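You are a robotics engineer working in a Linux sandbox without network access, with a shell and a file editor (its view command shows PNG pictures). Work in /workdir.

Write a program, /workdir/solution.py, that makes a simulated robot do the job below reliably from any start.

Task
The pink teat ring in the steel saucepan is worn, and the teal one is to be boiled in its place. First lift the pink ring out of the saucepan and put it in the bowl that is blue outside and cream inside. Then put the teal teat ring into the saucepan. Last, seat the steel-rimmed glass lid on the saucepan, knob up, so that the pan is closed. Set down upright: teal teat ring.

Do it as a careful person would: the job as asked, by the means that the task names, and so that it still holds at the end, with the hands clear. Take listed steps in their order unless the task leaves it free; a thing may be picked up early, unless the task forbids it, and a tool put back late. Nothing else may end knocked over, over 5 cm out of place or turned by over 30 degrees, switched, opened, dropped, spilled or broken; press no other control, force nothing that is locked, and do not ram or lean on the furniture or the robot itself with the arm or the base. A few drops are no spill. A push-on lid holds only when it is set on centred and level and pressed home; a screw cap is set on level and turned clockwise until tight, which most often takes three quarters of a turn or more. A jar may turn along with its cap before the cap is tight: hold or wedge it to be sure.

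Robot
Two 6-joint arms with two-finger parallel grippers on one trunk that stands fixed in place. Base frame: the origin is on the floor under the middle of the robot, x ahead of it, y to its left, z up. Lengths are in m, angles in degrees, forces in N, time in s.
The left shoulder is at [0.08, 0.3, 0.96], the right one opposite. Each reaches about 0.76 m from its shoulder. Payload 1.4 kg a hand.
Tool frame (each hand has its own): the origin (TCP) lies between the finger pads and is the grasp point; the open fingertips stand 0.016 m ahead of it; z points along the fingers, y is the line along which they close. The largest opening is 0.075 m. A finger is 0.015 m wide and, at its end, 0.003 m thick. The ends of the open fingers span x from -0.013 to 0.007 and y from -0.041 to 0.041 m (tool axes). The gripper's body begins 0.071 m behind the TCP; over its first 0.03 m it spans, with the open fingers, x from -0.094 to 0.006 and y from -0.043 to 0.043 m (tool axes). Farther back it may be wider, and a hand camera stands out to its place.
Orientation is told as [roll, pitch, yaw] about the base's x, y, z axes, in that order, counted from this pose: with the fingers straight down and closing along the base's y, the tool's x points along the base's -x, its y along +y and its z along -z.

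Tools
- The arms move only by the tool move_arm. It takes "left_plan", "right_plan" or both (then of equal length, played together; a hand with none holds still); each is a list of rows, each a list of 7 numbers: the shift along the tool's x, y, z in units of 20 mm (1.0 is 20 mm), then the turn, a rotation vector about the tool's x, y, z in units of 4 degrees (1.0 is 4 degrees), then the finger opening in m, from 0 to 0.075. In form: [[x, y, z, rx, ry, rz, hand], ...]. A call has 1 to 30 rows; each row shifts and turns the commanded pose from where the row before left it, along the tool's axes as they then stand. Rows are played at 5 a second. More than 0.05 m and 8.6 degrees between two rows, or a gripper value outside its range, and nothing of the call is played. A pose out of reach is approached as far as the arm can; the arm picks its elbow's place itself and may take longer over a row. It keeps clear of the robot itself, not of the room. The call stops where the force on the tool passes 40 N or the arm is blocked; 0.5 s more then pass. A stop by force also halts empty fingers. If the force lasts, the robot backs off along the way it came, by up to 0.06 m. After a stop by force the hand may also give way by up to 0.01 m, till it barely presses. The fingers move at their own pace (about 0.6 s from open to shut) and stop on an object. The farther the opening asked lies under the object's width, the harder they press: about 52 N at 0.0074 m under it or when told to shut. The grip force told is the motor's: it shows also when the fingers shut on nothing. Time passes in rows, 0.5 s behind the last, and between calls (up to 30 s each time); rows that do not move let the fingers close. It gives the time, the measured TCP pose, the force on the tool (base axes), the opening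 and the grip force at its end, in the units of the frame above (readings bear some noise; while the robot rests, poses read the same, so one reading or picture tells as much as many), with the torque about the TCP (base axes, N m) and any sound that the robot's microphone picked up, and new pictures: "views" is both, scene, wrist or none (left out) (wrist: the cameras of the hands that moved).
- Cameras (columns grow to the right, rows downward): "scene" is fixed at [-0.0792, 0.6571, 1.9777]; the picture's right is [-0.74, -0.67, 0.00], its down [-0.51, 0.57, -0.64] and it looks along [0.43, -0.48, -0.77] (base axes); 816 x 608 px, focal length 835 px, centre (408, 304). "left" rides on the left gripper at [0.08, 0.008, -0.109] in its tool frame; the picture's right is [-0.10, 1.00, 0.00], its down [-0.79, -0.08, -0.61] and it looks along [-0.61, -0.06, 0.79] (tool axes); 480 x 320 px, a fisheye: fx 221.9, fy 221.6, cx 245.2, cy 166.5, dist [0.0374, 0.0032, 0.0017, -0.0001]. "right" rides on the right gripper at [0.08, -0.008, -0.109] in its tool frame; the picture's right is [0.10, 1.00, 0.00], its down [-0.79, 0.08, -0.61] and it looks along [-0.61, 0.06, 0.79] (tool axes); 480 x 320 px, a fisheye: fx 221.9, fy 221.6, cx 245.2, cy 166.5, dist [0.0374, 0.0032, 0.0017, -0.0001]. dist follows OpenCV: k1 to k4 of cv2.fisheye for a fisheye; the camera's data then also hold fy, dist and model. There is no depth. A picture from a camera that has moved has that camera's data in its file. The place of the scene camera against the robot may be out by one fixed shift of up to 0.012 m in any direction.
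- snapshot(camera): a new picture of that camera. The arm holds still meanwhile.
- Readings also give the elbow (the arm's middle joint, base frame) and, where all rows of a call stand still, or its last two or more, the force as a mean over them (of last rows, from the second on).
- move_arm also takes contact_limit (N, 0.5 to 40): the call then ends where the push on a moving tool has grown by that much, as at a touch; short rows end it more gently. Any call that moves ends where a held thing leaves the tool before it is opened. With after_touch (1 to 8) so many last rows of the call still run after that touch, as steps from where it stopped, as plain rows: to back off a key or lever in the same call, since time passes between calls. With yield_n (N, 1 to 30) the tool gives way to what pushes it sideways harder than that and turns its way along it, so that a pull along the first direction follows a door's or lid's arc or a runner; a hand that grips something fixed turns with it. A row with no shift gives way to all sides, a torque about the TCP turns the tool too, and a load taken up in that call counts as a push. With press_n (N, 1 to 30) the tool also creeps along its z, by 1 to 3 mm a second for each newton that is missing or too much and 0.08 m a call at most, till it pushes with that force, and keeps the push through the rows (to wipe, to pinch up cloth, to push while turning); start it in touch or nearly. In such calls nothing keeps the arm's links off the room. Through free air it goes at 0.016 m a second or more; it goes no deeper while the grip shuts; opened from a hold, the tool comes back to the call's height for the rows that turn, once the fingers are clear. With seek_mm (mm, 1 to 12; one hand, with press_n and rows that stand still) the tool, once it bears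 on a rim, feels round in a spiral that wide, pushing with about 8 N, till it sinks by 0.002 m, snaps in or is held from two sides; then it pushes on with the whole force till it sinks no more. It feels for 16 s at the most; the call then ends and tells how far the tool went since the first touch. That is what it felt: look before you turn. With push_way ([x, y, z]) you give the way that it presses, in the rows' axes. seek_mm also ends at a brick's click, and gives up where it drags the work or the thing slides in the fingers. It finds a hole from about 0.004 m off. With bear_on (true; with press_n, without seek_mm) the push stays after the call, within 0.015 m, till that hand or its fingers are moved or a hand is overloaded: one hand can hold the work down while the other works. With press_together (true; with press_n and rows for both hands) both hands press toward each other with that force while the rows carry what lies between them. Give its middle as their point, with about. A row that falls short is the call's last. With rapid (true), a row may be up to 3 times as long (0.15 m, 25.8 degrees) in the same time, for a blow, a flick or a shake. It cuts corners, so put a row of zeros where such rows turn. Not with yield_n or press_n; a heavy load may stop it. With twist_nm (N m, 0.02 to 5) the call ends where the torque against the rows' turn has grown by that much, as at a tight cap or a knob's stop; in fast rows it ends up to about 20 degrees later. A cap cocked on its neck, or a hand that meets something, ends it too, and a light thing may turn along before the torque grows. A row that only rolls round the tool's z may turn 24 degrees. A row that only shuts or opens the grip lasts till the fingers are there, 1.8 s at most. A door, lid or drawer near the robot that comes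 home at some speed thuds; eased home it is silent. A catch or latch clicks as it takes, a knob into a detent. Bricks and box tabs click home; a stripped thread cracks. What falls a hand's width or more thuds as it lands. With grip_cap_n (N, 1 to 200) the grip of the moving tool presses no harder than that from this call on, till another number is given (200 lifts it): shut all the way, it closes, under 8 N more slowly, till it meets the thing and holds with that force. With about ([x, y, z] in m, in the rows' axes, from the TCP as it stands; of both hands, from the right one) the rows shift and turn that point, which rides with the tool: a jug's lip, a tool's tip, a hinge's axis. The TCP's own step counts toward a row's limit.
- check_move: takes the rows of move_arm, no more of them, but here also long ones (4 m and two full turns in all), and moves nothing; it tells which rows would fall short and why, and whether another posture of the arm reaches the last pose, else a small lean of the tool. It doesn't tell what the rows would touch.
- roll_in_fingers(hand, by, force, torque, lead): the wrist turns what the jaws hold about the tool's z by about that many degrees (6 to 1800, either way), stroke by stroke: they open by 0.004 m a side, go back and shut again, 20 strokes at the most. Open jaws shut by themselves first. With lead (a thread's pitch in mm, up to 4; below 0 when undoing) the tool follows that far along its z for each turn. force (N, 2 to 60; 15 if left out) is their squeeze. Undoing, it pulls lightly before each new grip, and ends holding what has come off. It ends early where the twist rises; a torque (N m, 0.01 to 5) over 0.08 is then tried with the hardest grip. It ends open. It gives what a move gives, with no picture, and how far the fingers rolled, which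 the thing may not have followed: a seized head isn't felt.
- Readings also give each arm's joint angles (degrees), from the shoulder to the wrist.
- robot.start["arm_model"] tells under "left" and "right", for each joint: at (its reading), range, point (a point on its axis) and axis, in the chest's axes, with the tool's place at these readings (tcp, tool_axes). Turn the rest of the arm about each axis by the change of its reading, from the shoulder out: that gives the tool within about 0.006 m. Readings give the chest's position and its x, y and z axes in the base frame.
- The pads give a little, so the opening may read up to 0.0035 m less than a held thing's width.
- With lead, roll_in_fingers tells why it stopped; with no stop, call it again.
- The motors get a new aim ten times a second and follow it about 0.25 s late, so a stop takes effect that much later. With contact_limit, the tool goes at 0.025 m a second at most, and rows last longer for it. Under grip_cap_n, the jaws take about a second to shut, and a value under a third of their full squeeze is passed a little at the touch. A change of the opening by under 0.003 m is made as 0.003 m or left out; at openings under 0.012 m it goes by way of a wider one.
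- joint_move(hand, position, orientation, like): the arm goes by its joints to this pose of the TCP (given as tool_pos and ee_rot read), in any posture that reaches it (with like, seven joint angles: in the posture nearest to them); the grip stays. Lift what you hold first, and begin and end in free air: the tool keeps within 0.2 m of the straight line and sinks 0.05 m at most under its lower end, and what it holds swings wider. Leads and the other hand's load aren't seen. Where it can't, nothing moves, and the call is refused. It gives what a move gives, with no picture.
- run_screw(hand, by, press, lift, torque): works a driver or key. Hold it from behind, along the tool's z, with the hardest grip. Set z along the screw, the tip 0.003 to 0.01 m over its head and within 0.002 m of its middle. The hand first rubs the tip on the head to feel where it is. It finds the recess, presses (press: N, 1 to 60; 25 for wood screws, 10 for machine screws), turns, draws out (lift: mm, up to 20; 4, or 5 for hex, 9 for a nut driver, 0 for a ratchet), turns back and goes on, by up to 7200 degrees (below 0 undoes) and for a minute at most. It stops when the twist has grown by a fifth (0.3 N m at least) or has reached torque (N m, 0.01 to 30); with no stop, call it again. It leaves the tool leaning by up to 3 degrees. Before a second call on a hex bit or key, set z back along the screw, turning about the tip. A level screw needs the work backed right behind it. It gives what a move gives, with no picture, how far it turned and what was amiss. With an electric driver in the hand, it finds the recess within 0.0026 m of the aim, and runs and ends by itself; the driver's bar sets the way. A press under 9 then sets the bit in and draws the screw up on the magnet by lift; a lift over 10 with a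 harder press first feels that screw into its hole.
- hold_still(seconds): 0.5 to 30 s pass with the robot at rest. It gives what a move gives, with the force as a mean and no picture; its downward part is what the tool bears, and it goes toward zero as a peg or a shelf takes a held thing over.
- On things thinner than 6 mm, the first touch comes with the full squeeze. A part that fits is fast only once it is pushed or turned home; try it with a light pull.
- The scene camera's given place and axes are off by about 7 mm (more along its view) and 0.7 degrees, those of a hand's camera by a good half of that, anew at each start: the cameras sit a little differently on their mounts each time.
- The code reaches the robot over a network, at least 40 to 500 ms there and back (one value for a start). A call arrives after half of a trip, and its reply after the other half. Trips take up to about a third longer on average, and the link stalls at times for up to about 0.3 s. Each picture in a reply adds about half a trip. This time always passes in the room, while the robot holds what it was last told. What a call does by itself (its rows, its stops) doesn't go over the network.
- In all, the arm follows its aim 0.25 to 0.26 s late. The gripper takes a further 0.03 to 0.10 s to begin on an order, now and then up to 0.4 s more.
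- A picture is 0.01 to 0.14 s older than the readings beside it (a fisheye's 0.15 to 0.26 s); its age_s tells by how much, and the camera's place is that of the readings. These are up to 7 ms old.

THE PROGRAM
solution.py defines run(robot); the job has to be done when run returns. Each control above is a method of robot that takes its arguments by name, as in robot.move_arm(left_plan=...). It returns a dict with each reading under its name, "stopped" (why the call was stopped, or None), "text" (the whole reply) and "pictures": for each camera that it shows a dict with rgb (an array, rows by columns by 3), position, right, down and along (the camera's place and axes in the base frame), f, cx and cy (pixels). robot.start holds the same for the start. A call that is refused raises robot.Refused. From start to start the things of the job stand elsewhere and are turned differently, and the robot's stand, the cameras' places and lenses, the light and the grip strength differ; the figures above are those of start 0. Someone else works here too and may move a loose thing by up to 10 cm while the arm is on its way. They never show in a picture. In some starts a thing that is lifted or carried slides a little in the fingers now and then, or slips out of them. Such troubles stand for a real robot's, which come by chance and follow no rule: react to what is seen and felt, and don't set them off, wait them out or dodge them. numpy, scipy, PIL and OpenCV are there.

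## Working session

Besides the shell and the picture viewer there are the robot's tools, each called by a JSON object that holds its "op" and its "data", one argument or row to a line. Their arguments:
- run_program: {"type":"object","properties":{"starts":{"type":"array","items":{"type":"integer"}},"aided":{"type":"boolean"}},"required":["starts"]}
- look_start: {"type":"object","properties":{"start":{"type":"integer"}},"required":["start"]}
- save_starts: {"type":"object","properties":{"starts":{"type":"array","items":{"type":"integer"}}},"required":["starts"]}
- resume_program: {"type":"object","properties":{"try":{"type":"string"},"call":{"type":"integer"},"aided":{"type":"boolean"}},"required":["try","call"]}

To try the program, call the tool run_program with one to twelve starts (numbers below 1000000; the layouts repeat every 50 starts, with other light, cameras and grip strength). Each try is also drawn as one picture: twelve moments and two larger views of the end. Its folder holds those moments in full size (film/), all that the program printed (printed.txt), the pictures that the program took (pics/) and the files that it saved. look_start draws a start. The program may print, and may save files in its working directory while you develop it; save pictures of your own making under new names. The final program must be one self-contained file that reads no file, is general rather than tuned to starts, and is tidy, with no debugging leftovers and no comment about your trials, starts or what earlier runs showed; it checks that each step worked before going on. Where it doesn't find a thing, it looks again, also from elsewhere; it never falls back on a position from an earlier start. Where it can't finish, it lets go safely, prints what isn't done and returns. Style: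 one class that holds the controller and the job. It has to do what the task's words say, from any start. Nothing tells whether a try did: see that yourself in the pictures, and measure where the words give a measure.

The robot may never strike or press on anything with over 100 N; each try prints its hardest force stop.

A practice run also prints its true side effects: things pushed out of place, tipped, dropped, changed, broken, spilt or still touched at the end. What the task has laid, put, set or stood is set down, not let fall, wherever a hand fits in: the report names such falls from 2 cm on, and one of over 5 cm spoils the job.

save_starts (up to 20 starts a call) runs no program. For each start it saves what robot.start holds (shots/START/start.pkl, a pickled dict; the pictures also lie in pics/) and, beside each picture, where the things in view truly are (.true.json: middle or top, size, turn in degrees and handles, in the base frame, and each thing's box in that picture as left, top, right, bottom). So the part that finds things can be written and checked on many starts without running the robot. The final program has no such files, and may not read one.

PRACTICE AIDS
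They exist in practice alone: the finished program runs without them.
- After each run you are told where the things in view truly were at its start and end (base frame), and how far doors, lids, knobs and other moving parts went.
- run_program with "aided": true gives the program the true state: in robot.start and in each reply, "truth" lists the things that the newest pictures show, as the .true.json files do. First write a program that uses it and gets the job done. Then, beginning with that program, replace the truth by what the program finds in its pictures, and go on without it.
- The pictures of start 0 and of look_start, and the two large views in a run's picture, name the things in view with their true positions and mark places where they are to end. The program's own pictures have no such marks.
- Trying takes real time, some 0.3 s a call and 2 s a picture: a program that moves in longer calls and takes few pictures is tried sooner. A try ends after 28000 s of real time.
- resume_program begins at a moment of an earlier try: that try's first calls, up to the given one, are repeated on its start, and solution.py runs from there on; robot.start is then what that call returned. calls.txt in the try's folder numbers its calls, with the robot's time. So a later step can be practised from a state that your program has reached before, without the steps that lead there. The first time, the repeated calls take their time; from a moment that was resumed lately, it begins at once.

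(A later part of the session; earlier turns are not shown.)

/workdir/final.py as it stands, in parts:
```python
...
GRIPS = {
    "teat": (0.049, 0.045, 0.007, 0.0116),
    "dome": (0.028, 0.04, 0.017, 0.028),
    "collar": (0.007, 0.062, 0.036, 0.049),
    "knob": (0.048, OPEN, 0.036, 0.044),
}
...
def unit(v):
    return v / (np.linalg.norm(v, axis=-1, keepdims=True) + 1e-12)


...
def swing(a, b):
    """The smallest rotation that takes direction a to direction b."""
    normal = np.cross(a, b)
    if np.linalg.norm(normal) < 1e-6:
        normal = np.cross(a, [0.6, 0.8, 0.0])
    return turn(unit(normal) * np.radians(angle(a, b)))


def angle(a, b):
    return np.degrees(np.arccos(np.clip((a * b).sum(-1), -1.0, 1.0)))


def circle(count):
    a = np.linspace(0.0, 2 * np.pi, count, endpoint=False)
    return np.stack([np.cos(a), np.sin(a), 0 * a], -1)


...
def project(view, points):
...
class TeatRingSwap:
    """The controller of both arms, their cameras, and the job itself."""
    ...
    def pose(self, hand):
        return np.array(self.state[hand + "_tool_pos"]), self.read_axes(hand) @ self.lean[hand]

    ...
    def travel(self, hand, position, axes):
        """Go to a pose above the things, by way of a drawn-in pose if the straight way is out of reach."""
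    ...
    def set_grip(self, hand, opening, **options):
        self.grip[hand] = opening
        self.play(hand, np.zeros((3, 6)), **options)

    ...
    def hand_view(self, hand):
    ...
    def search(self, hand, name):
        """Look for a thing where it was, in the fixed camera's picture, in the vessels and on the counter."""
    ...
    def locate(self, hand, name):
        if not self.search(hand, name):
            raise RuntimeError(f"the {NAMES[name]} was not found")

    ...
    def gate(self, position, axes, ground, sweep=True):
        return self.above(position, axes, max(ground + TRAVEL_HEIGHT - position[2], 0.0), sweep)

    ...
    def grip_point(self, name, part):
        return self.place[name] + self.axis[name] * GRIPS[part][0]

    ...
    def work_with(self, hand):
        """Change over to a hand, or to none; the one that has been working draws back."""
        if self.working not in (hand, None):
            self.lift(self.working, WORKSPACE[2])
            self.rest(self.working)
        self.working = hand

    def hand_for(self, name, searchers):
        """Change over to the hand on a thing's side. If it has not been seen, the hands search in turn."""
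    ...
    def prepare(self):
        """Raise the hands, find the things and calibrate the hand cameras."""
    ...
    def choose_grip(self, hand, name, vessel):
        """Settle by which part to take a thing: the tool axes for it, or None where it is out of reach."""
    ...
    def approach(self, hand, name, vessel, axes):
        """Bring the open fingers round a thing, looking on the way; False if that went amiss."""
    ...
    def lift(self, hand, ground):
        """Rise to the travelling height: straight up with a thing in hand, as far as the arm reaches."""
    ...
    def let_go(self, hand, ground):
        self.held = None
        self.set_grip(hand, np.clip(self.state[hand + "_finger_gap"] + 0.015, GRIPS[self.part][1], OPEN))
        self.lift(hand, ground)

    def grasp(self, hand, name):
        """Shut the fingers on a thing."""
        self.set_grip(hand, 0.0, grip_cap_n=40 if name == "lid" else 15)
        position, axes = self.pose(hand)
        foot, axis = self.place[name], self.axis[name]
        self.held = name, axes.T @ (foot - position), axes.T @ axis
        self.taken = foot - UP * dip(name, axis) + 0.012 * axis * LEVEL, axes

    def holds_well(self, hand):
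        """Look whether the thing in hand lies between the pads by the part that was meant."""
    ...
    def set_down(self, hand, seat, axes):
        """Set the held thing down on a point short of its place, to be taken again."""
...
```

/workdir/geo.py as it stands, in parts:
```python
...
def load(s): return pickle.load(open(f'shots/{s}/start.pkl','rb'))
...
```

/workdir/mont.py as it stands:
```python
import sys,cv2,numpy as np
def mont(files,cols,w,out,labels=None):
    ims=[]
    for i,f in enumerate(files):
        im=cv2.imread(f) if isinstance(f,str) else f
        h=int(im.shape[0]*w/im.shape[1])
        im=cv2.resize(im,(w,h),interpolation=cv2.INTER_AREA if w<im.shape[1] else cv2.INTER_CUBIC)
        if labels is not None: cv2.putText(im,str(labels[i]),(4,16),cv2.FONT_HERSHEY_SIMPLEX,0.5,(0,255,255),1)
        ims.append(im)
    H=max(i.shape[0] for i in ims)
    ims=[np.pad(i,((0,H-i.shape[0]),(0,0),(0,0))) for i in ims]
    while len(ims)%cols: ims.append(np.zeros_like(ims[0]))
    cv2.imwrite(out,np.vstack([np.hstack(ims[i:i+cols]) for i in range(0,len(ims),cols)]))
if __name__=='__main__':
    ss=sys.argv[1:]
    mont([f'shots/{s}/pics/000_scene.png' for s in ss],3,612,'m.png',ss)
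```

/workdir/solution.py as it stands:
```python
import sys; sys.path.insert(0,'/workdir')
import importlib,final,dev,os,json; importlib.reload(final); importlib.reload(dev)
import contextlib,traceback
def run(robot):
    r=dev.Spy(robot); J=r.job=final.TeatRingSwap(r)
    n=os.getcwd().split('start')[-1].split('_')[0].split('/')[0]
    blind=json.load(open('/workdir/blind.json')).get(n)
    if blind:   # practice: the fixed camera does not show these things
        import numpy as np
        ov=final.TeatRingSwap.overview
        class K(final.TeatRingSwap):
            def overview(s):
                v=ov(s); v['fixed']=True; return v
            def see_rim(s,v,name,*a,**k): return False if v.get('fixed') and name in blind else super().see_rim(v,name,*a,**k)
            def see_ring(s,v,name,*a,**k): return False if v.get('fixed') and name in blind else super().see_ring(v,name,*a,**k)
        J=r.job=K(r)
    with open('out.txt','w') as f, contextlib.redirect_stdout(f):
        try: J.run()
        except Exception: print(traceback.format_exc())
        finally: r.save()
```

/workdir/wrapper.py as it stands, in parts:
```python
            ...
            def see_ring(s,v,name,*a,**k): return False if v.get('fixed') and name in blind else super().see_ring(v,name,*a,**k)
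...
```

{"op": "run_program", "data": {
  "starts": [1013,1100,1117,1124,1132,1137],
  "aided": true
}}

```text
start 1013: the program ran to its end; ended at 245 s after 124 calls; force stops 0; side effects: none; picture: runs/036_start1013/film.png
truly, at the start (base frame, m): teat ring middle [0.55, 0.03, 0.881], turned -90.0 degrees; cereal bowl middle [0.541, -0.344, 0.884], turned -93.0 degrees; teat ring middle [0.782, 0.23, 0.876], turned -57.0 degrees; saucepan middle [0.633, 0.03, 0.899], turned 0.0 degrees; saucepan lid middle [0.548, 0.348, 0.879], turned 71.0 degrees; top drawer middle [0.599, 0.197, 0.706], slid to 0.0 (shut 0.0, open 0.38); kitchen scale tare button middle [0.682, -0.379, 0.869], slid to -0.0 (shut 0.0, open 0.002); kitchen scale middle [0.765, -0.32, 0.859], turned -87.0 degrees; teat cover middle [0.687, 0.583, 0.875], turned -90.0 degrees; pan cupboard left door middle [0.419, -0.286, 0.454], turned to 0.0 degrees (shut 0.0, open 100.0)
truly, at the end (base frame, m): teat ring middle [0.542, -0.346, 0.884], turned -129.0 degrees; cereal bowl middle [0.541, -0.344, 0.884], turned -93.0 degrees; teat ring middle [0.548, 0.028, 0.881], turned -70.0 degrees; saucepan middle [0.633, 0.03, 0.899], turned 0.0 degrees; saucepan lid middle [0.551, 0.031, 0.965], turned 44.0 degrees
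truly, parts that move: top drawer slides from 0 (shut) to 380 (open) mm: 0 at the start, 0 to 0 on the way, 0 at the end; kitchen scale tare button slides from 0 (shut) to 2 (open) mm: -0 at the start, -0 to -0 on the way, -0 at the end; pan cupboard left door turns from 0 (shut) to 100 (open) degrees: 0 at the start, 0 to 0 on the way, 0 at the end; microwave door turns from 0 (shut) to 100 (open) degrees: 0 at the start, 0 to 0 on the way, 0 at the end; kettle switch turns from 0 (shut) to 14 (open) degrees: 0 at the start, 0 to 0 on the way, 0 at the end; kettle lid turns from 0 (shut) to 85 (open) degrees: -0 at the start, -0 to -0 on the way, -0 at the end

start 1100: the program ran to its end; ended at 165 s after 118 calls; force stops 0; side effects: none; picture: runs/036_start1100/film.png
truly, at the start (base frame, m): teat ring middle [0.55, 0.08, 0.881], turned -90.0 degrees; cereal bowl middle [0.507, -0.217, 0.884], turned 0.0 degrees; teat ring middle [0.802, 0.216, 0.876], turned -11.0 degrees; saucepan middle [0.633, 0.08, 0.899], turned 0.0 degrees; saucepan lid middle [0.62, 0.315, 0.879], turned -136.0 degrees; top drawer middle [0.599, 0.247, 0.706], slid to 0.0 (shut 0.0, open 0.38); kitchen scale tare button middle [0.682, -0.329, 0.869], slid to -0.0 (shut 0.0, open 0.002); teat cover middle [0.687, 0.633, 0.875], turned -90.0 degrees; pan cupboard left door middle [0.419, -0.236, 0.454], turned to 0.0 degrees (shut 0.0, open 100.0)
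truly, at the end (base frame, m): teat ring middle [0.505, -0.216, 0.884], turned -117.0 degrees; cereal bowl middle [0.507, -0.217, 0.884], turned 0.0 degrees; teat ring middle [0.547, 0.084, 0.881], turned -40.0 degrees; saucepan middle [0.633, 0.08, 0.899], turned 0.0 degrees; saucepan lid middle [0.55, 0.08, 0.965], turned -163.0 degrees
truly, parts that move: top drawer slides from 0 (shut) to 380 (open) mm: 0 at the start, 0 to 0 on the way, 0 at the end; kitchen scale tare button slides from 0 (shut) to 2 (open) mm: -0 at the start, -0 to -0 on the way, -0 at the end; pan cupboard left door turns from 0 (shut) to 100 (open) degrees: 0 at the start, 0 to 0 on the way, 0 at the end; microwave door turns from 0 (shut) to 100 (open) degrees: 0 at the start, 0 to 0 on the way, 0 at the end; kettle switch turns from 0 (shut) to 14 (open) degrees: 0 at the start, 0 to 0 on the way, 0 at the end; middle drawer slides from 0 (shut) to 380 (open) mm: 0 at the start, 0 to 0 on the way, 0 at the end

start 1117: the program ran to its end; ended at 169 s after 115 calls; force stops 0; side effects: none; picture: runs/036_start1117/film.png
truly, at the start (base frame, m): teat ring middle [0.55, -0.02, 0.881], turned -90.0 degrees; cereal bowl middle [0.492, -0.274, 0.884], turned -97.0 degrees; teat ring middle [0.762, 0.122, 0.876], turned -16.0 degrees; saucepan middle [0.633, -0.02, 0.899], turned 0.0 degrees; saucepan lid middle [0.642, 0.286, 0.879], turned -6.0 degrees; top drawer middle [0.599, 0.147, 0.706], slid to 0.0 (shut 0.0, open 0.38); teat cover middle [0.687, 0.533, 0.875], turned -90.0 degrees; kitchen scale tare button middle [0.682, -0.429, 0.869], slid to -0.0 (shut 0.0, open 0.002); pan cupboard left door middle [0.419, -0.336, 0.454], turned to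 0.0 degrees (shut 0.0, open 100.0)
truly, at the end (base frame, m): teat ring middle [0.496, -0.276, 0.884], turned -117.0 degrees; cereal bowl middle [0.492, -0.274, 0.884], turned -97.0 degrees; teat ring middle [0.544, -0.014, 0.881], turned -47.0 degrees; saucepan middle [0.633, -0.02, 0.899], turned 0.0 degrees; saucepan lid middle [0.551, -0.021, 0.966], turned -37.0 degrees
truly, parts that move: top drawer slides from 0 (shut) to 380 (open) mm: 0 at the start, 0 to 0 on the way, 0 at the end; kitchen scale tare button slides from 0 (shut) to 2 (open) mm: -0 at the start, -0 to -0 on the way, -0 at the end; pan cupboard left door turns from 0 (shut) to 100 (open) degrees: 0 at the start, 0 to 0 on the way, 0 at the end; kettle lid turns from 0 (shut) to 85 (open) degrees: -0 at the start, -0 to -0 on the way, -0 at the end; kettle switch turns from 0 (shut) to 14 (open) degrees: 0 at the start, 0 to 0 on the way, 0 at the end

start 1124: the program ran to its end; ended at 188 s after 125 calls; force stops 0; side effects: none; picture: runs/036_start1124/film.png
truly, at the start (base frame, m): teat ring middle [0.55, 0.03, 0.881], turned -90.0 degrees; cereal bowl middle [0.477, -0.199, 0.884], turned -6.0 degrees; teat ring middle [0.777, 0.219, 0.876], turned -149.0 degrees; saucepan middle [0.633, 0.03, 0.899], turned 0.0 degrees; saucepan lid middle [0.55, 0.374, 0.879], turned 86.0 degrees; top drawer middle [0.599, 0.197, 0.706], slid to 0.0 (shut 0.0, open 0.38); kitchen scale tare button middle [0.682, -0.379, 0.869], slid to -0.0 (shut 0.0, open 0.002); teat cover middle [0.687, 0.583, 0.875], turned -90.0 degrees; pan cupboard left door middle [0.419, -0.286, 0.454], turned to 0.0 degrees (shut 0.0, open 100.0)
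truly, at the end (base frame, m): teat ring middle [0.478, -0.198, 0.884], turned -111.0 degrees; cereal bowl middle [0.477, -0.199, 0.884], turned -6.0 degrees; teat ring middle [0.55, 0.037, 0.881], turned -178.0 degrees; saucepan middle [0.633, 0.03, 0.899], turned 0.0 degrees; saucepan lid middle [0.551, 0.029, 0.965], turned 47.0 degrees
truly, parts that move: top drawer slides from 0 (shut) to 380 (open) mm: 0 at the start, 0 to 0 on the way, 0 at the end; kitchen scale tare button slides from 0 (shut) to 2 (open) mm: -0 at the start, -0 to -0 on the way, -0 at the end; pan cupboard left door turns from 0 (shut) to 100 (open) degrees: 0 at the start, 0 to 0 on the way, 0 at the end; kettle switch turns from 0 (shut) to 14 (open) degrees: 0 at the start, 0 to 0 on the way, 0 at the end; kettle lid turns from 0 (shut) to 85 (open) degrees: -0 at the start, -0 to -0 on the way, -0 at the end

start 1132: the program ran to its end; ended at 177 s after 115 calls; force stops 0; side effects: none; picture: runs/036_start1132/film.png
truly, at the start (base frame, m): teat ring middle [0.55, -0.02, 0.881], turned -90.0 degrees; cereal bowl middle [0.463, -0.23, 0.884], turned -85.0 degrees; teat ring middle [0.779, 0.182, 0.876], turned 128.0 degrees; saucepan middle [0.633, -0.02, 0.899], turned 0.0 degrees; saucepan lid middle [0.485, 0.287, 0.879], turned -94.0 degrees; top drawer middle [0.599, 0.147, 0.706], slid to 0.0 (shut 0.0, open 0.38); teat cover middle [0.687, 0.533, 0.875], turned -90.0 degrees; kitchen scale tare button middle [0.682, -0.429, 0.869], slid to -0.0 (shut 0.0, open 0.002); pan cupboard left door middle [0.419, -0.336, 0.454], turned to 0.0 degrees (shut 0.0, open 100.0)
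truly, at the end (base frame, m): teat ring middle [0.465, -0.229, 0.884], turned -110.0 degrees; cereal bowl middle [0.463, -0.23, 0.884], turned -85.0 degrees; teat ring middle [0.548, -0.014, 0.881], turned 112.0 degrees; saucepan middle [0.633, -0.02, 0.899], turned 0.0 degrees; saucepan lid middle [0.551, -0.02, 0.965], turned -126.0 degrees
truly, parts that move: top drawer slides from 0 (shut) to 380 (open) mm: 0 at the start, 0 to 0 on the way, 0 at the end; kitchen scale tare button slides from 0 (shut) to 2 (open) mm: -0 at the start, -0 to -0 on the way, -0 at the end; pan cupboard left door turns from 0 (shut) to 100 (open) degrees: 0 at the start, 0 to 0 on the way, 0 at the end; kettle switch turns from 0 (shut) to 14 (open) degrees: 0 at the start, 0 to 0 on the way, 0 at the end; kettle lid turns from 0 (shut) to 85 (open) degrees: -0 at the start, -0 to -0 on the way, -0 at the end

start 1137: the program ran to its end; ended at 196 s after 119 calls; force stops 0; side effects: none; picture: runs/036_start1137/film.png
truly, at the start (base frame, m): teat ring middle [0.55, -0.02, 0.881], turned -90.0 degrees; cereal bowl middle [0.514, -0.356, 0.884], turned 70.0 degrees; teat ring middle [0.781, 0.13, 0.876], turned 52.0 degrees; saucepan middle [0.633, -0.02, 0.899], turned 0.0 degrees; saucepan lid middle [0.564, 0.289, 0.879], turned 49.0 degrees; top drawer middle [0.599, 0.147, 0.706], slid to 0.0 (shut 0.0, open 0.38); teat cover middle [0.687, 0.533, 0.875], turned -90.0 degrees; kitchen scale tare button middle [0.682, -0.429, 0.869], slid to -0.0 (shut 0.0, open 0.002); pan cupboard left door middle [0.419, -0.336, 0.454], turned to 0.0 degrees (shut 0.0, open 100.0)
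truly, at the end (base frame, m): teat ring middle [0.525, -0.355, 0.884], turned -127.0 degrees; cereal bowl middle [0.514, -0.356, 0.884], turned 70.0 degrees; teat ring middle [0.547, -0.014, 0.881], turned 38.0 degrees; saucepan middle [0.633, -0.02, 0.899], turned 0.0 degrees; saucepan lid middle [0.55, -0.021, 0.965], turned 16.0 degrees
truly, parts that move: top drawer slides from 0 (shut) to 380 (open) mm: 0 at the start, 0 to 0 on the way, 0 at the end; kitchen scale tare button slides from 0 (shut) to 2 (open) mm: -0 at the start, -0 to -0 on the way, -0 at the end; pan cupboard left door turns from 0 (shut) to 100 (open) degrees: 0 at the start, 0 to 0 on the way, 0 at the end; microwave door turns from 0 (shut) to 100 (open) degrees: 0 at the start, 0 to 0 on the way, 0 at the end; kettle switch turns from 0 (shut) to 14 (open) degrees: 0 at the start, 0 to 0 on the way, 0 at the end; kettle lid turns from 0 (shut) to 85 (open) degrees: -0 at the start, -0 to -0 on the way, -0 at the end
```

```bash
cd /workdir && cp final.py solution.py && cat > t_bite.py <<'E'
import pickle,copy,glob,sys,numpy as np,importlib
F=importlib.import_module(sys.argv[1])
np.set_printoptions(precision=1,suppress=True,linewidth=200)
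class R: pass
def at(L,i):
    r=R(); r.start=L[0]; J=F.TeatRingSwap(r); J.__dict__.update(copy.deepcopy(L[i]['job'])); J.state=L[i]; J.play=lambda *a,**k:None
    return J
for pat in sys.argv[2:]:
  for f in sorted(glob.glob(f'runs/{pat}/log.pkl')):
    L=pickle.load(open(f,'rb'))
    for i,e in enumerate(L):
        st=e.get('stack',[])
        if 'grasp' in st and 'pick' in st and not ('grasp' in L[i-1].get('stack',[])):
            hand=[k for k in e['args'] if k.endswith('_plan')][0][:-5]
            # the last look before the grasp
            J=at(L,i); J.state=L[i-1]
            nxt=[j for j in range(i,min(i+8,len(L))) if L[j].get('pictures')]
            if not nxt: continue
            name=L[nxt[0]]['job']['held'][0] if L[nxt[0]]['job'].get('held') else '?'
            if name not in('teal',): continue
            p,a=J.pose(hand); pre=a.T@(J.grip_point(name,J.part)-p)
            v=J.hand_view(hand); s=F.unit(J.place[name]+[0,0,.01]-v['origin'])
            out=f"{f[5:-8]} #{i} {J.part} sightz {s[2]:.2f} tilt {F.angle(-a[:,2],F.UP):.0f} pre {pre*1e3}"
            for j in nxt[:2]:
                h=L[j+1]['job'].get('held')
                if h: out+=f" | gap {L[j][hand+'_finger_gap']*1e3:.1f} {(h[1]+h[2]*F.GRIPS[J.part][0])*1e3}"
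                else: out+=' | lost'
            print(out)
E
python t_bite.py final '036_*'; ls runs | tail -100 | tr '\n' ' '; ls runs/0{27,28,29,30,31}*/log.pkl | wc -l
```

```text
036_start1013 #71 teat sightz -0.19 tilt 67 pre [-0.1  2.   6.5] | gap 12.5 [0.1 1.3 7.5] | gap 9.9 [1.1 0.5 9.1]
036_start1100 #74 teat sightz -0.13 tilt 70 pre [ 0.  -1.6  2.6] | gap 13.2 [ 2.5 -2.4 -0.4] | gap 10.4 [ 3.2 -0.8  2.9]
036_start1117 #70 teat sightz -0.15 tilt 66 pre [-1.1 -0.7  7.8] | gap 12.1 [ 3.3 -2.4  7.6] | gap 10.1 [ 3.4 -1.2  9.7]
036_start1124 #80 teat sightz -0.24 tilt 56 pre [-1.1  1.8  7.4] | gap 10.4 [-0.9 -0.5  6.5] | gap 10.4 [-2.1 -0.3 10.2]
036_start1132 #66 teat sightz -0.15 tilt 66 pre [ 1.7 -1.  10. ] | gap 10.6 [3.1 0.1 4.9] | gap 9.1 [3.5 0.2 7.4]
036_start1137 #71 teat sightz -0.14 tilt 71 pre [1.  0.1 7.5] | gap 11.3 [ 1.9 -0.   6.3] | gap 9.4 [ 2.4 -0.   9.5]
022_start550 023_start401 023_start402 023_start403 023_start404 023_start405 023_start406 023_start407 023_start408 024_start330 025_start330 026_start403 026_start404 026_start406 026_start407 027_start600 027_start601 027_start602 027_start603 027_start604 027_start605 027_start607 027_start608 027_start609 027_start610 027_start611 027_start612 028_start613 028_start614 028_start615 028_start616 028_start617 028_start618 028_start619 028_start620 028_start621 028_start622 028_start623 028_start624 029_start625 029_start626 029_start627 029_start628 029_start629 029_start630 029_start631 029_start632 029_start633 029_start634 029_start635 029_start636 030_start637 030_start638 030_start639 030_start640 030_start641 030_start642 030_start643 030_start644 030_start645 030_start646 030_start647 030_start648 031_start625 031_start637 031_start649 032_start625 033_start713 033_start725 033_start740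 034_start801 034_start812 034_start823 034_start834 034_start845 034_start857 034_start868 034_start879 034_start890 034_start902 034_start914 034_start926 035_start1003 035_start1008 035_start1013 035_start1019 035_start1025 035_start1030 035_start1036 035_start1041 035_start1047 035_start1055 035_start1070 035_start1083 036_start1013 036_start1100 036_start1117 036_start1124 036_start1132 036_start1137 51
```

```bash
cd /workdir && cat > t_1013.py <<'E'
import pickle,copy,glob,sys,json,numpy as np,cv2,importlib
from scipy.spatial.transform import Rotation
F=importlib.import_module(sys.argv[1])
from mont import mont
np.set_printoptions(precision=1,suppress=True,linewidth=200)
L=pickle.load(open('runs/036_start1013/log.pkl','rb'))
class R: pass
r=R(); r.start=L[0]; J=F.TeatRingSwap(r); nom=copy.deepcopy(J.mount['left'])
J.__dict__.update(copy.deepcopy(L[70]['job']))
print(nom[0]*1e3,J.mount['left'][0]*1e3, F.angle(J.lean['left'][:,2],F.UP))
ims=[]
def load(k,gap):
    d='runs/035_start1013/pics/'+k+'_left'
    p=json.load(open(d+'.json')); p['rgb']=cv2.imread(d+'.png')[...,::-1].copy()
    A=np.column_stack([p[x] for x in('right','down','along')]); ax=A@nom[1].T; pos=np.array(p['position'])-ax@nom[0]
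    return {'pictures':{'left':p},'left_tool_pos':pos,'left_ee_rot':Rotation.from_matrix(ax@F.FINGERS_DOWN).as_euler('xyz',degrees=True),'left_finger_gap':gap}
def draw(v,k):
    im=((np.clip(v['colour'],0,255)[...,::-1]/255)**.6*255).astype(np.uint8); S=4
    im=cv2.resize(im,None,fx=S,fy=S,interpolation=cv2.INTER_CUBIC)
    for part in F.RING_PARTS:
        pts=np.concatenate([F.circle(40)*r+F.UP*z for r,z in part])@F.swing(F.UP,J.axis['teal']).T+J.place['teal']
        px=(F.project(v,pts)+.5)*S-.5
        cv2.polylines(im,[cv2.convexHull(px.astype(np.int32))],True,(0,0,255),1)
    ims.append(im[10*S:190*S,140*S:320*S].copy()); lab.append(k)
lab=[]
p0=J.place['teal'].copy()
for k in ['082','085','087','090','092','115','117','119','142','144','146','148']:
    J.state=load(k,.045); v=J.hand_view('left'); ok=J.see_ring(v,'teal',.15,False)
    p,a=J.pose('left'); s=F.unit(J.place['teal']+[0,0,.01]-v['origin'])
    print(k,ok,J.place['teal']*1e3,'tool',a.T@(J.grip_point('teal','teat')-p)*1e3,'sz %.2f'%s[2],'tcp',p*1e3)
    draw(v,k)
mont(ims,4,400,'m1.png',lab)
E
python t_1013.py final
```

```text
[  79.3    8.1 -109.7] [ 70.1   2.3 -98.2] 3.668207217238948
082 True [789.9 229.4 833.8] tool [ 39.7 -23.8  78.4] sz -0.47 tcp [736.6 245.1 955. ]
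085 True [791.4 226.2 835.1] tool [ 12.5 -10.7  54.7] sz -0.34 tcp [749.9 241.2 920.4]
087 True [791.9 227.3 836. ] tool [ 18.7 -13.2  25.6] sz -0.35 tcp [777.5 233.4 915.6]
090 True [792.1 227.5 836.6] tool [-8.   5.6  8.4] sz -0.13 tcp [780.8 230.  879.9]
092 True [793.1 228.2 836.5] tool [ 2.9 -1.2  6.9] sz -0.19 tcp [787.8 229.2 890.9]
115 True [795.4 232.7 835.9] tool [ 14.1 -16.1  25. ] sz -0.36 tcp [781.6 241.4 913.5]
117 True [798.2 231.8 836.5] tool [-6.8  7.6 11.5] sz -0.16 tcp [783.7 233.4 880.9]
119 True [798.  233.9 836.5] tool [2.1 0.9 7. ] sz -0.20 tcp [791.5 233.5 889.1]
142 True [798.8 238.3 835.6] tool [ 13.3 -15.2  25.2] sz -0.33 tcp [783.8 247.5 911.8]
144 True [800.4 238.2 836.3] tool [-6.9  2.6 11.5] sz -0.15 tcp [788.  243.4 882.8]
146 True [802.2 238.1 836.5] tool [ 3.6 -2.1  8. ] sz -0.20 tcp [796.1 239.3 892. ]
148 True [801.1 238.8 836.3] tool [ 1.9 -0.2  6.6] sz -0.18 tcp [795.4 239.4 889.1]
```

View /workdir/m1.png

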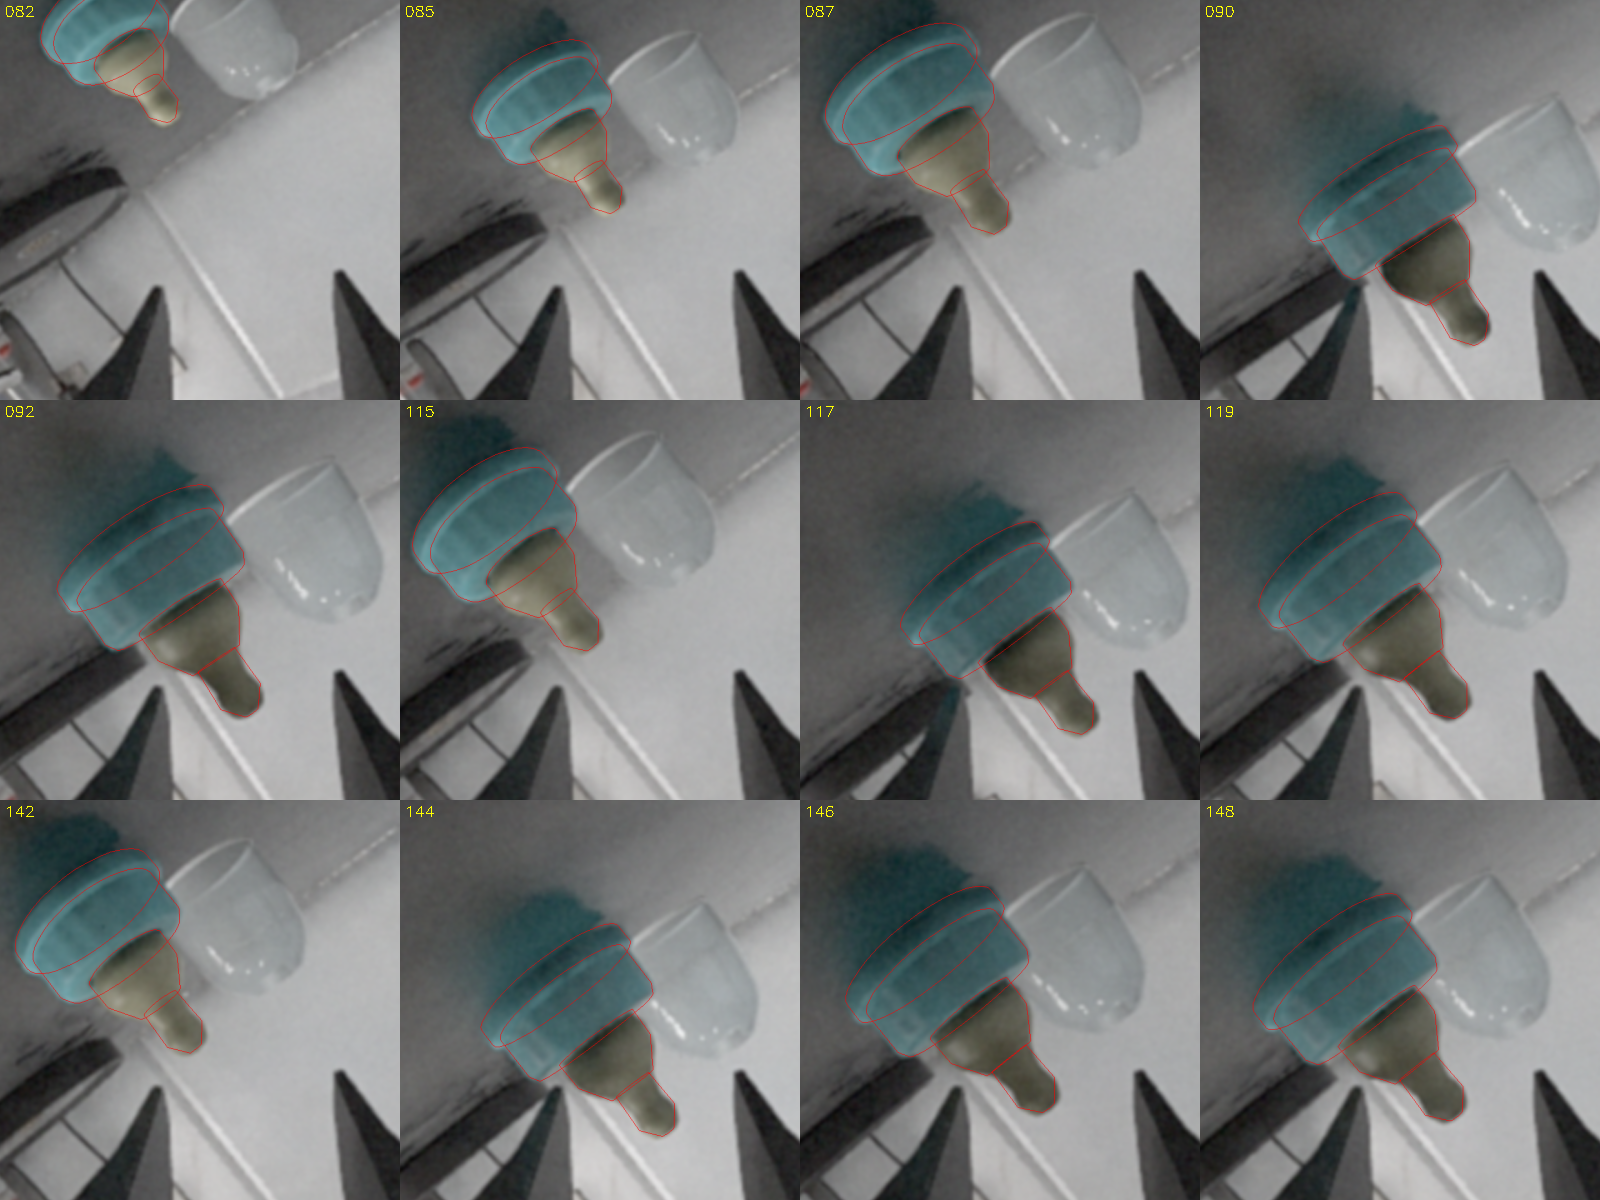

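```bash
cd /workdir && cat > t_1013b.py <<'E'
import pickle,copy,glob,sys,json,numpy as np,cv2,importlib
import final as F
np.set_printoptions(precision=1,suppress=True,linewidth=200)
L=pickle.load(open('runs/036_start1013/log.pkl','rb'))
class R: pass
r=R(); r.start=L[0]; J=F.TeatRingSwap(r); nom=J.mount['left']
def pose(k):
    p=json.load(open('runs/035_start1013/pics/'+k+'_left.json'))
    A=np.column_stack([p[x] for x in('right','down','along')]); ax=A@nom[1].T
    return np.array(p['position'])-ax@nom[0],ax
for a,b in(('090','092'),('092','095'),('117','119'),('119','122'),('146','148'),('148','151')):
    (p,A),(q,B)=pose(a),pose(b)
    print(a,b,'base',(q-p)*1e3,'tool',A.T@(q-p)*1e3,'turn',np.degrees(F.Rotation.from_matrix(A.T@B).as_rotvec()))
print()
for f in sorted(glob.glob('runs/036_*/log.pkl')+glob.glob('runs/0[23][0789]_*/log.pkl')):
    L=pickle.load(open(f,'rb'))
    for i,e in enumerate(L):
        st=e.get('stack',[])
        if 'grasp' in st and not ('grasp' in L[i-1].get('stack',[])):
            hand=[k for k in e['args'] if k.endswith('_plan')][0][:-5]
            def ps(e): return np.array(e[hand+'_tool_pos']),F.Rotation.from_euler('xyz',e[hand+'_ee_rot'],degrees=True).as_matrix()@F.FINGERS_DOWN
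            (p,A),(q,B),(r_,C)=ps(L[i-1]),ps(e),ps(L[i+1])
            h=L[i+1]['job'].get('held')
            if h and h[0]=='teal': print(f[5:-8],i,h[0],'shift tool',A.T@(q-p)*1e3,A.T@(r_-p)*1e3,'dt %.1f'%(e['time']-L[i-1]['time']),'tilt %.0f'%F.angle(-A[:,2],F.UP),'gap %.1f'%(L[i+1][hand+'_finger_gap']*1e3))
E
python t_1013b.py
```

```text
090 092 base [ 7.  -0.8 10.9] tool [-10.4   7.6   1.8] turn [-1.6 -1.9  0.1]
092 095 base [ 3.8 -1.2  6.8] tool [-6.8  4.   1.1] turn [-0.9 -1.4  0. ]
117 119 base [7.9 0.1 8.2] tool [-7.4  7.9  3.6] turn [-1.7 -1.8  0.1]
119 122 base [ 3.8 -0.9  5.8] tool [-5.5  4.1  1.5] turn [-0.8 -1.2  0.1]
146 148 base [-0.7  0.2 -2.9] tool [ 2.4 -1.8  0.4] turn [ 0.1  0.1 -0. ]
148 151 base [ 2.  -3.4  3.7] tool [-5.2  0.3  1.1] turn [-0.4 -0.7  0.1]

020_start209 67 teal shift tool [0.7 0.1 0.5] [0.7 0.1 0.5] dt 4.0 tilt 56 gap 10.1
020_start213 119 teal shift tool [-3.9  3.3 -2. ] [-3.9  3.5 -2. ] dt 4.3 tilt 64 gap 0.6
020_start213 146 teal shift tool [-19.7  14.5  -5.5] [-7.   5.7 -3.1] dt 4.3 tilt 66 gap 0.0
020_start213 189 teal shift tool [-5.6  6.  -2.5] [-4.1  4.7 -2.1] dt 4.2 tilt 68 gap 0.0
020_start213 286 teal shift tool [1.8 0.3 1.4] [1.8 0.3 1.4] dt 4.3 tilt 68 gap 0.0
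020_start320 67 teal shift tool [-0.1  0.  -0. ] [-0.1  0.  -0. ] dt 3.6 tilt 43 gap 9.7
020_start326 67 teal shift tool [-0.1 -0.3  1.9] [-0.1 -0.3  1.9] dt 4.0 tilt 37 gap 10.2
020_start327 65 teal shift tool [-0.9  0.3  1.6] [-0.9  0.3  1.6] dt 3.7 tilt 47 gap 10.7
020_start335 76 teal shift tool [-3.5 -2.7  0.8] [-3.6 -2.8  0.7] dt 3.5 tilt 61 gap 12.2
020_start335 93 teal shift tool [-2.2 -2.8  1.3] [-2.3 -2.9  1.2] dt 3.9 tilt 64 gap 12.5
020_start335 110 teal shift tool [6.7 1.4 3.7] [6.6 1.4 3.7] dt 2.9 tilt 64 gap 20.2
020_start335 127 teal shift tool [6.6 5.5 3.7] [6.6 5.5 3.7] dt 2.4 tilt 65 gap 28.8
020_start335 144 teal shift tool [-0.8 -1.6  2.8] [-0.8 -1.6  2.8] dt 3.3 tilt 65 gap 12.8
020_start336 81 teal shift tool [-0.3 -0.1  0.2] [-0.2 -0.1  0.3] dt 3.7 tilt 40 gap 9.9
020_start338 66 teal shift tool [-3.4 -0.3  0.8] [-3.6 -0.3  0.8] dt 3.9 tilt 68 gap 10.9
020_start339 70 teal shift tool [-0.2 -0.3  0.2] [-0.2 -0.3  0.2] dt 3.6 tilt 51 gap 9.9
020_start341 69 teal shift tool [-0.1  0.9  2.5] [-0.1  0.9  2.5] dt 3.8 tilt 63 gap 10.1
020_start342 71 teal shift tool [-1.5  0.3 -0.5] [-1.5  0.3 -0.5] dt 3.9 tilt 47 gap 10.1
027_start600 68 teal shift tool [-1.2 -0.9  1.3] [-1.2 -0.9  1.3] dt 4.2 tilt 72 gap 12.7
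027_start601 71 teal shift tool [-0.2 -1.1  0. ] [-0.2 -1.1  0. ] dt 3.8 tilt 43 gap 10.6
027_start602 68 teal shift tool [-1.3  1.1  2.8] [-1.3  1.   2.8] dt 3.8 tilt 46 gap 10.0
027_start603 69 teal shift tool [ 1.3 -0.  -0.3] [ 1.3 -0.  -0.3] dt 3.8 tilt 48 gap 10.3
027_start604 67 teal shift tool [1.5 0.4 2.7] [1.5 0.4 2.7] dt 3.9 tilt 45 gap 10.5
027_start605 66 teal shift tool [-2.2 -0.3  1.3] [-2.2 -0.3  1.3] dt 3.9 tilt 50 gap 10.1
027_start607 80 teal shift tool [-3.4 -0.7  2.1] [-3.4 -0.7  2.1] dt 3.6 tilt 35 gap 10.9
027_start608 72 teal shift tool [-0.5 -0.2  0.1] [-0.5 -0.2  0.1] dt 3.8 tilt 58 gap 9.9
027_start609 70 teal shift tool [ 1.6 -0.5  0.7] [ 1.6 -0.6  0.7] dt 4.0 tilt 56 gap 10.5
027_start610 69 teal shift tool [-1.8 -0.7 -0.3] [-1.8 -0.7 -0.3] dt 3.6 tilt 35 gap 10.6
027_start611 69 teal shift tool [1.1 0.1 0.1] [1.2 0.1 0.1] dt 3.7 tilt 42 gap 10.4
027_start612 84 teal shift tool [-0.8  0.5  2.7] [-0.8  0.5  2.7] dt 3.5 tilt 51 gap 10.4
028_start613 70 teal shift tool [-6.1  3.4  0.2] [-6.1  3.4  0.2] dt 3.8 tilt 67 gap 10.9
028_start614 66 teal shift tool [-3.7  0.2  0.8] [-3.7  0.2  0.8] dt 3.9 tilt 29 gap 8.9
028_start615 70 teal shift tool [-3.1 -0.2  2.1] [-3.1 -0.2  2.1] dt 4.0 tilt 27 gap 10.5
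028_start616 72 teal shift tool [ 0.2 -1.4  0.1] [ 0.2 -1.4  0.1] dt 3.5 tilt 49 gap 9.9
028_start617 69 teal shift tool [-6.3 -3.9  1.1] [-6.3 -3.9  1.1] dt 3.8 tilt 65 gap 10.5
028_start618 81 teal shift tool [3.5 0.6 0.7] [3.5 0.7 0.7] dt 3.8 tilt 27 gap 10.8
028_start619 69 teal shift tool [1.  0.4 2. ] [1.  0.4 2. ] dt 3.6 tilt 52 gap 10.4
028_start620 68 teal shift tool [0.9 0.1 3.2] [1.  0.2 3.3] dt 4.0 tilt 42 gap 10.5
028_start621 70 teal shift tool [-0.  -0.1  0.2] [-0.  -0.1  0.2] dt 3.9 tilt 59 gap 9.0
028_start622 94 teal shift tool [ 1.  -0.3 -0.2] [ 1.  -0.3 -0.2] dt 3.9 tilt 59 gap 10.2
028_start623 69 teal shift tool [0.4 0.5 2.1] [0.5 0.5 2.2] dt 4.1 tilt 50 gap 9.8
028_start624 75 teal shift tool [-8.5  3.8  1. ] [-8.6  3.7  1.1] dt 4.1 tilt 71 gap 11.2
029_start625 76 teal shift tool [-3.3  0.1  3.1] [-3.3  0.1  3.1] dt 3.7 tilt 39 gap 10.3
029_start626 79 teal shift tool [-2.9 -0.4  1.2] [-2.9 -0.3  1.2] dt 4.0 tilt 33 gap 8.9
029_start627 84 teal shift tool [1.3 0.4 2.1] [1.4 0.5 2.1] dt 3.8 tilt 47 gap 10.9
029_start628 70 teal shift tool [0.1 0.3 0.2] [0.1 0.3 0.2] dt 3.8 tilt 54 gap 9.6
029_start629 78 teal shift tool [-1.1  0.6  1.8] [-1.1  0.6  1.8] dt 3.6 tilt 58 gap 9.7
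029_start630 70 teal shift tool [-1.1  0.4  0.4] [-1.1  0.4  0.4] dt 3.7 tilt 50 gap 9.7
029_start631 70 teal shift tool [-0.7  0.8 -0.4] [-0.7  0.9 -0.4] dt 4.0 tilt 35 gap 10.7
029_start632 67 teal shift tool [-2.5 -1.6  1.2] [-2.7 -1.6  1.1] dt 3.6 tilt 68 gap 10.6
029_start633 77 teal shift tool [-2.6  0.1  0.6] [-2.6  0.2  0.7] dt 3.6 tilt 40 gap 11.0
029_start634 68 teal shift tool [2.  0.  1.2] [2.  0.1 1.2] dt 3.7 tilt 64 gap 9.9
029_start635 69 teal shift tool [-4.3 -0.3  0.8] [-4.3 -0.3  0.8] dt 3.8 tilt 52 gap 10.0
029_start635 93 teal shift tool [ 0.5 -0.2  2.2] [ 0.4 -0.2  2.3] dt 3.5 tilt 49 gap 11.0
029_start636 67 teal shift tool [-2.5 -0.2  0.3] [-2.6 -0.2  0.3] dt 4.2 tilt 45 gap 10.5
030_start637 66 teal shift tool [-2.8 -0.1  0.9] [-3.   0.1  0.9] dt 3.7 tilt 71 gap 12.0
030_start639 65 teal shift tool [-3.8 -0.   0.6] [-3.9 -0.1  0.6] dt 3.8 tilt 49 gap 10.0
030_start640 105 teal shift tool [ 0.2 -0.   1.8] [ 0.3 -0.   1.8] dt 4.1 tilt 49 gap 10.3
030_start641 71 teal shift tool [-1.7 -0.1  0.3] [-1.7 -0.1  0.3] dt 3.7 tilt 64 gap 9.0
030_start642 89 teal shift tool [-3.  -0.3  0.4] [-3.  -0.3  0.4] dt 3.8 tilt 48 gap 10.1
030_start643 64 teal shift tool [-1.3 -0.1  1.7] [-1.3 -0.   1.7] dt 3.5 tilt 49 gap 10.1
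030_start644 69 teal shift tool [-1.9 -0.1  0.4] [-1.9  0.   0.4] dt 3.7 tilt 60 gap 9.5
030_start645 78 teal shift tool [-0.8 -0.5  1.2] [-0.8 -0.5  1.1] dt 3.7 tilt 31 gap 12.0
030_start645 97 teal shift tool [-1.4 -0.5  3.3] [-1.4 -0.5  3.3] dt 3.9 tilt 32 gap 10.2
030_start646 76 teal shift tool [-0.3 -0.4  0.1] [-0.3 -0.4  0.1] dt 4.3 tilt 34 gap 10.4
030_start647 67 teal shift tool [-6.9 -2.4  1.3] [-6.9 -2.4  1.3] dt 3.7 tilt 62 gap 9.7
030_start648 69 teal shift tool [ 1.7 -0.2  1.1] [ 1.7 -0.2  1.1] dt 3.7 tilt 47 gap 10.4
036_start1013 71 teal shift tool [-3.   0.6  1.3] [-4.   0.5  1.4] dt 4.3 tilt 65 gap 12.5
036_start1100 74 teal shift tool [-2.1 -1.7  0.6] [-2.1 -1.8  0.6] dt 3.3 tilt 73 gap 13.2
036_start1117 70 teal shift tool [-3.3 -2.3  0.4] [-3.4 -2.4  0.4] dt 3.6 tilt 65 gap 12.1
036_start1124 80 teal shift tool [-0.6 -0.1  1.4] [-0.6 -0.1  1.4] dt 4.0 tilt 59 gap 10.4
036_start1132 66 teal shift tool [-2.  -1.5  0.8] [-2.  -1.5  0.8] dt 3.5 tilt 69 gap 10.6
036_start1137 71 teal shift tool [-4.9  1.8  1.2] [-5.   1.8  1.2] dt 3.7 tilt 73 gap 11.3
```

```bash
cd /workdir && cat > t_rise.py <<'E'
import pickle,glob,numpy as np
import final as F
np.set_printoptions(precision=2,suppress=True,linewidth=200)
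rows=[]
for f in sorted(glob.glob('runs/036_*/log.pkl')+glob.glob('runs/02[789]_*/log.pkl')+glob.glob('runs/03[01]_*/log.pkl')):
    L=pickle.load(open(f,'rb'))
    for i,e in enumerate(L):
        st=e.get('stack',[])
        if 'grasp' in st and not ('grasp' in L[i-1].get('stack',[])):
            hand=[k for k in e['args'] if k.endswith('_plan')][0][:-5]
            def ps(e): return np.array(e[hand+'_tool_pos']),F.Rotation.from_euler('xyz',e[hand+'_ee_rot'],degrees=True).as_matrix()@F.FINGERS_DOWN
            (o,_),(p,A),(q,B)=ps(L[i-3]),ps(L[i-1]),ps(L[i+1])
            h=L[i+1]['job'].get('held')
            if h and h[0]in('teal','pink'):
                j=e['job']; At=A@j['lean'][hand]
                pre=At.T@(j['place'][h[0]]+F.UP*.049-p)
                h2=L[i+2]['job'].get('held')
                post=h2[1]+h2[2]*.049 if h2 else np.full(3,np.nan)
                rows.append([int(f.split('start')[1][:-8]),h[0]=='teal',(q-p)[2]*1e3,(p-o)[2]*1e3,np.degrees(np.arcsin(abs(At[2,1]))),F.angle(-At[:,2],F.UP),*pre*1e3,L[i+1][hand+'_finger_gap']*1e3,*post*1e3])
r=np.array(rows); 
X=np.c_[np.ones(len(r)),r[:,3],r[:,4],r[:,6]]
c,*_=np.linalg.lstsq(X,r[:,2],rcond=None); print(len(r),'rise ~ 1, last dz, slant, pre x',c,'sd',np.std(r[:,2]-X@c),np.std(r[:,2]))
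print('start teal rise lastdz slant tilt pre(xyz) gap post(xyz)')
np.set_printoptions(precision=1)
print(r[r[:,4]>12][np.argsort(r[r[:,4]>12][:,4])])
E
python t_rise.py
```

```text
119 rise ~ 1, last dz, slant, pre x [-0.54  0.    0.15 -0.51] sd 1.6742874501887262 2.3008090304847735
start teal rise lastdz slant tilt pre(xyz) gap post(xyz)
[[ 647.     1.     5.8  -21.8   22.1   63.3   -1.1   -2.9    9.4    9.7    1.6   -1.8    8.5]
 [ 632.     1.     1.3  -11.3   22.5   65.8    2.7   -0.3    6.7   10.6    1.9   -0.1    4.8]
 [1132.     1.     0.8  -11.9   22.9   66.1    1.7   -1.    10.    10.6    3.1    0.1    4.9]
 [1013.     1.     2.7   -5.2   27.5   67.2   -0.1    2.     6.5   12.5    0.1    1.3    7.5]
 [ 637.     1.     4.5  -22.8   27.7   69.5    1.8    1.1    7.4   11.2    2.6    0.8    8.9]
 [ 637.     1.     2.2  -21.1   27.9   68.9    1.9    0.7    8.5   12.     2.3    1.1    7.8]
 [ 613.     1.     6.3    0.8   28.2   68.9   -1.1    2.5    7.1   10.9    0.    -0.3    9. ]
 [ 624.     1.     8.4  -26.6   28.3   68.4   -2.7    3.     8.8   11.2    0.2    0.4   11.3]
 [1117.     1.     3.6   -1.8   31.5   65.8   -1.1   -0.7    7.8   12.1    3.3   -2.4    7.6]
 [ 617.     1.     6.2  -21.7   31.6   65.9   -1.6   -0.6   10.    10.5    2.7   -1.5    9.3]
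 [1137.     1.     4.6  -18.1   32.9   70.6    1.     0.1    7.5   11.3    1.9   -0.     6.3]
 [ 600.     1.     1.    -0.8   36.9   68.9    0.3    2.9    7.4   12.7    2.3   -2.3    7.9]
 [1100.     1.     2.5   -4.5   37.2   69.6    0.    -1.6    2.6   13.2    2.5   -2.4   -0.4]]
```

```bash
cd /workdir && cat > exp_bite.py <<'E'
import sys; sys.path.insert(0,'/workdir')
import importlib,final as F,contextlib,traceback,numpy as np,pickle
importlib.reload(F)
def run(robot):
    J=F.TeatRingSwap(robot); rows=[]
    with open('out.txt','w') as f, contextlib.redirect_stdout(f):
        try:
            J.prepare(); hand=J.hand_for('teal',('left','right')); J.locate(hand,'pan'); J.search(hand,'lid')
            home=None
            for dx in (-.003,0,-.005,.002,-.003,0,-.005,.002,-.003,0):
                F.BITE=np.array([dx,0,.007])
                J.set_grip(hand,.045); J.locate(hand,'teal')
                if F.angle(J.axis['teal'],F.UP)>20: print('lying'); break
                axes,ground=J.choose_grip(hand,'teal','pan'),J.ground('teal')
                if axes is None: print('out of reach'); break
                J.travel(hand,J.gate(J.grip_point('teal','teat')-axes@F.BITE,axes,ground),axes)
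                if not J.approach(hand,'teal','pan',axes): print(dx,'approach failed'); J.lift(hand,ground); continue
                p,A=J.pose(hand); pre=A.T@(J.grip_point('teal','teat')-p); where=J.place['teal'].copy()
                J.grasp(hand,'teal'); ok1=J.holds_well(hand); rise=J.pose(hand)[0][2]-p[2]; gap=J.state[hand+'_finger_gap']
                post=np.full(3,np.nan); ok2=False; gap2=0
                if J.held:
                    J.lift(hand,ground); ok2=J.holds_well(hand); gap2=J.state[hand+'_finger_gap']
                    if J.held:
                        post=J.held[1]+J.held[2]*.049
                        J.set_down(hand,*J.taken)
                else: J.let_go(hand,ground)
                rows.append([dx*1e3,np.degrees(np.arcsin(abs(A[2,1]))),F.angle(-A[:,2],F.UP),*pre*1e3,rise*1e3,gap*1e3,ok1,gap2*1e3,ok2,*post*1e3,np.hypot(where[0]-.06,where[1]-.3)*1e3])
            J.work_with(None)
        except Exception: print(traceback.format_exc())
        finally: np.savetxt('rows.txt',np.array(rows,float),fmt='%6.1f')
E
cp exp_bite.py solution.py
```

```text
(no output)
```

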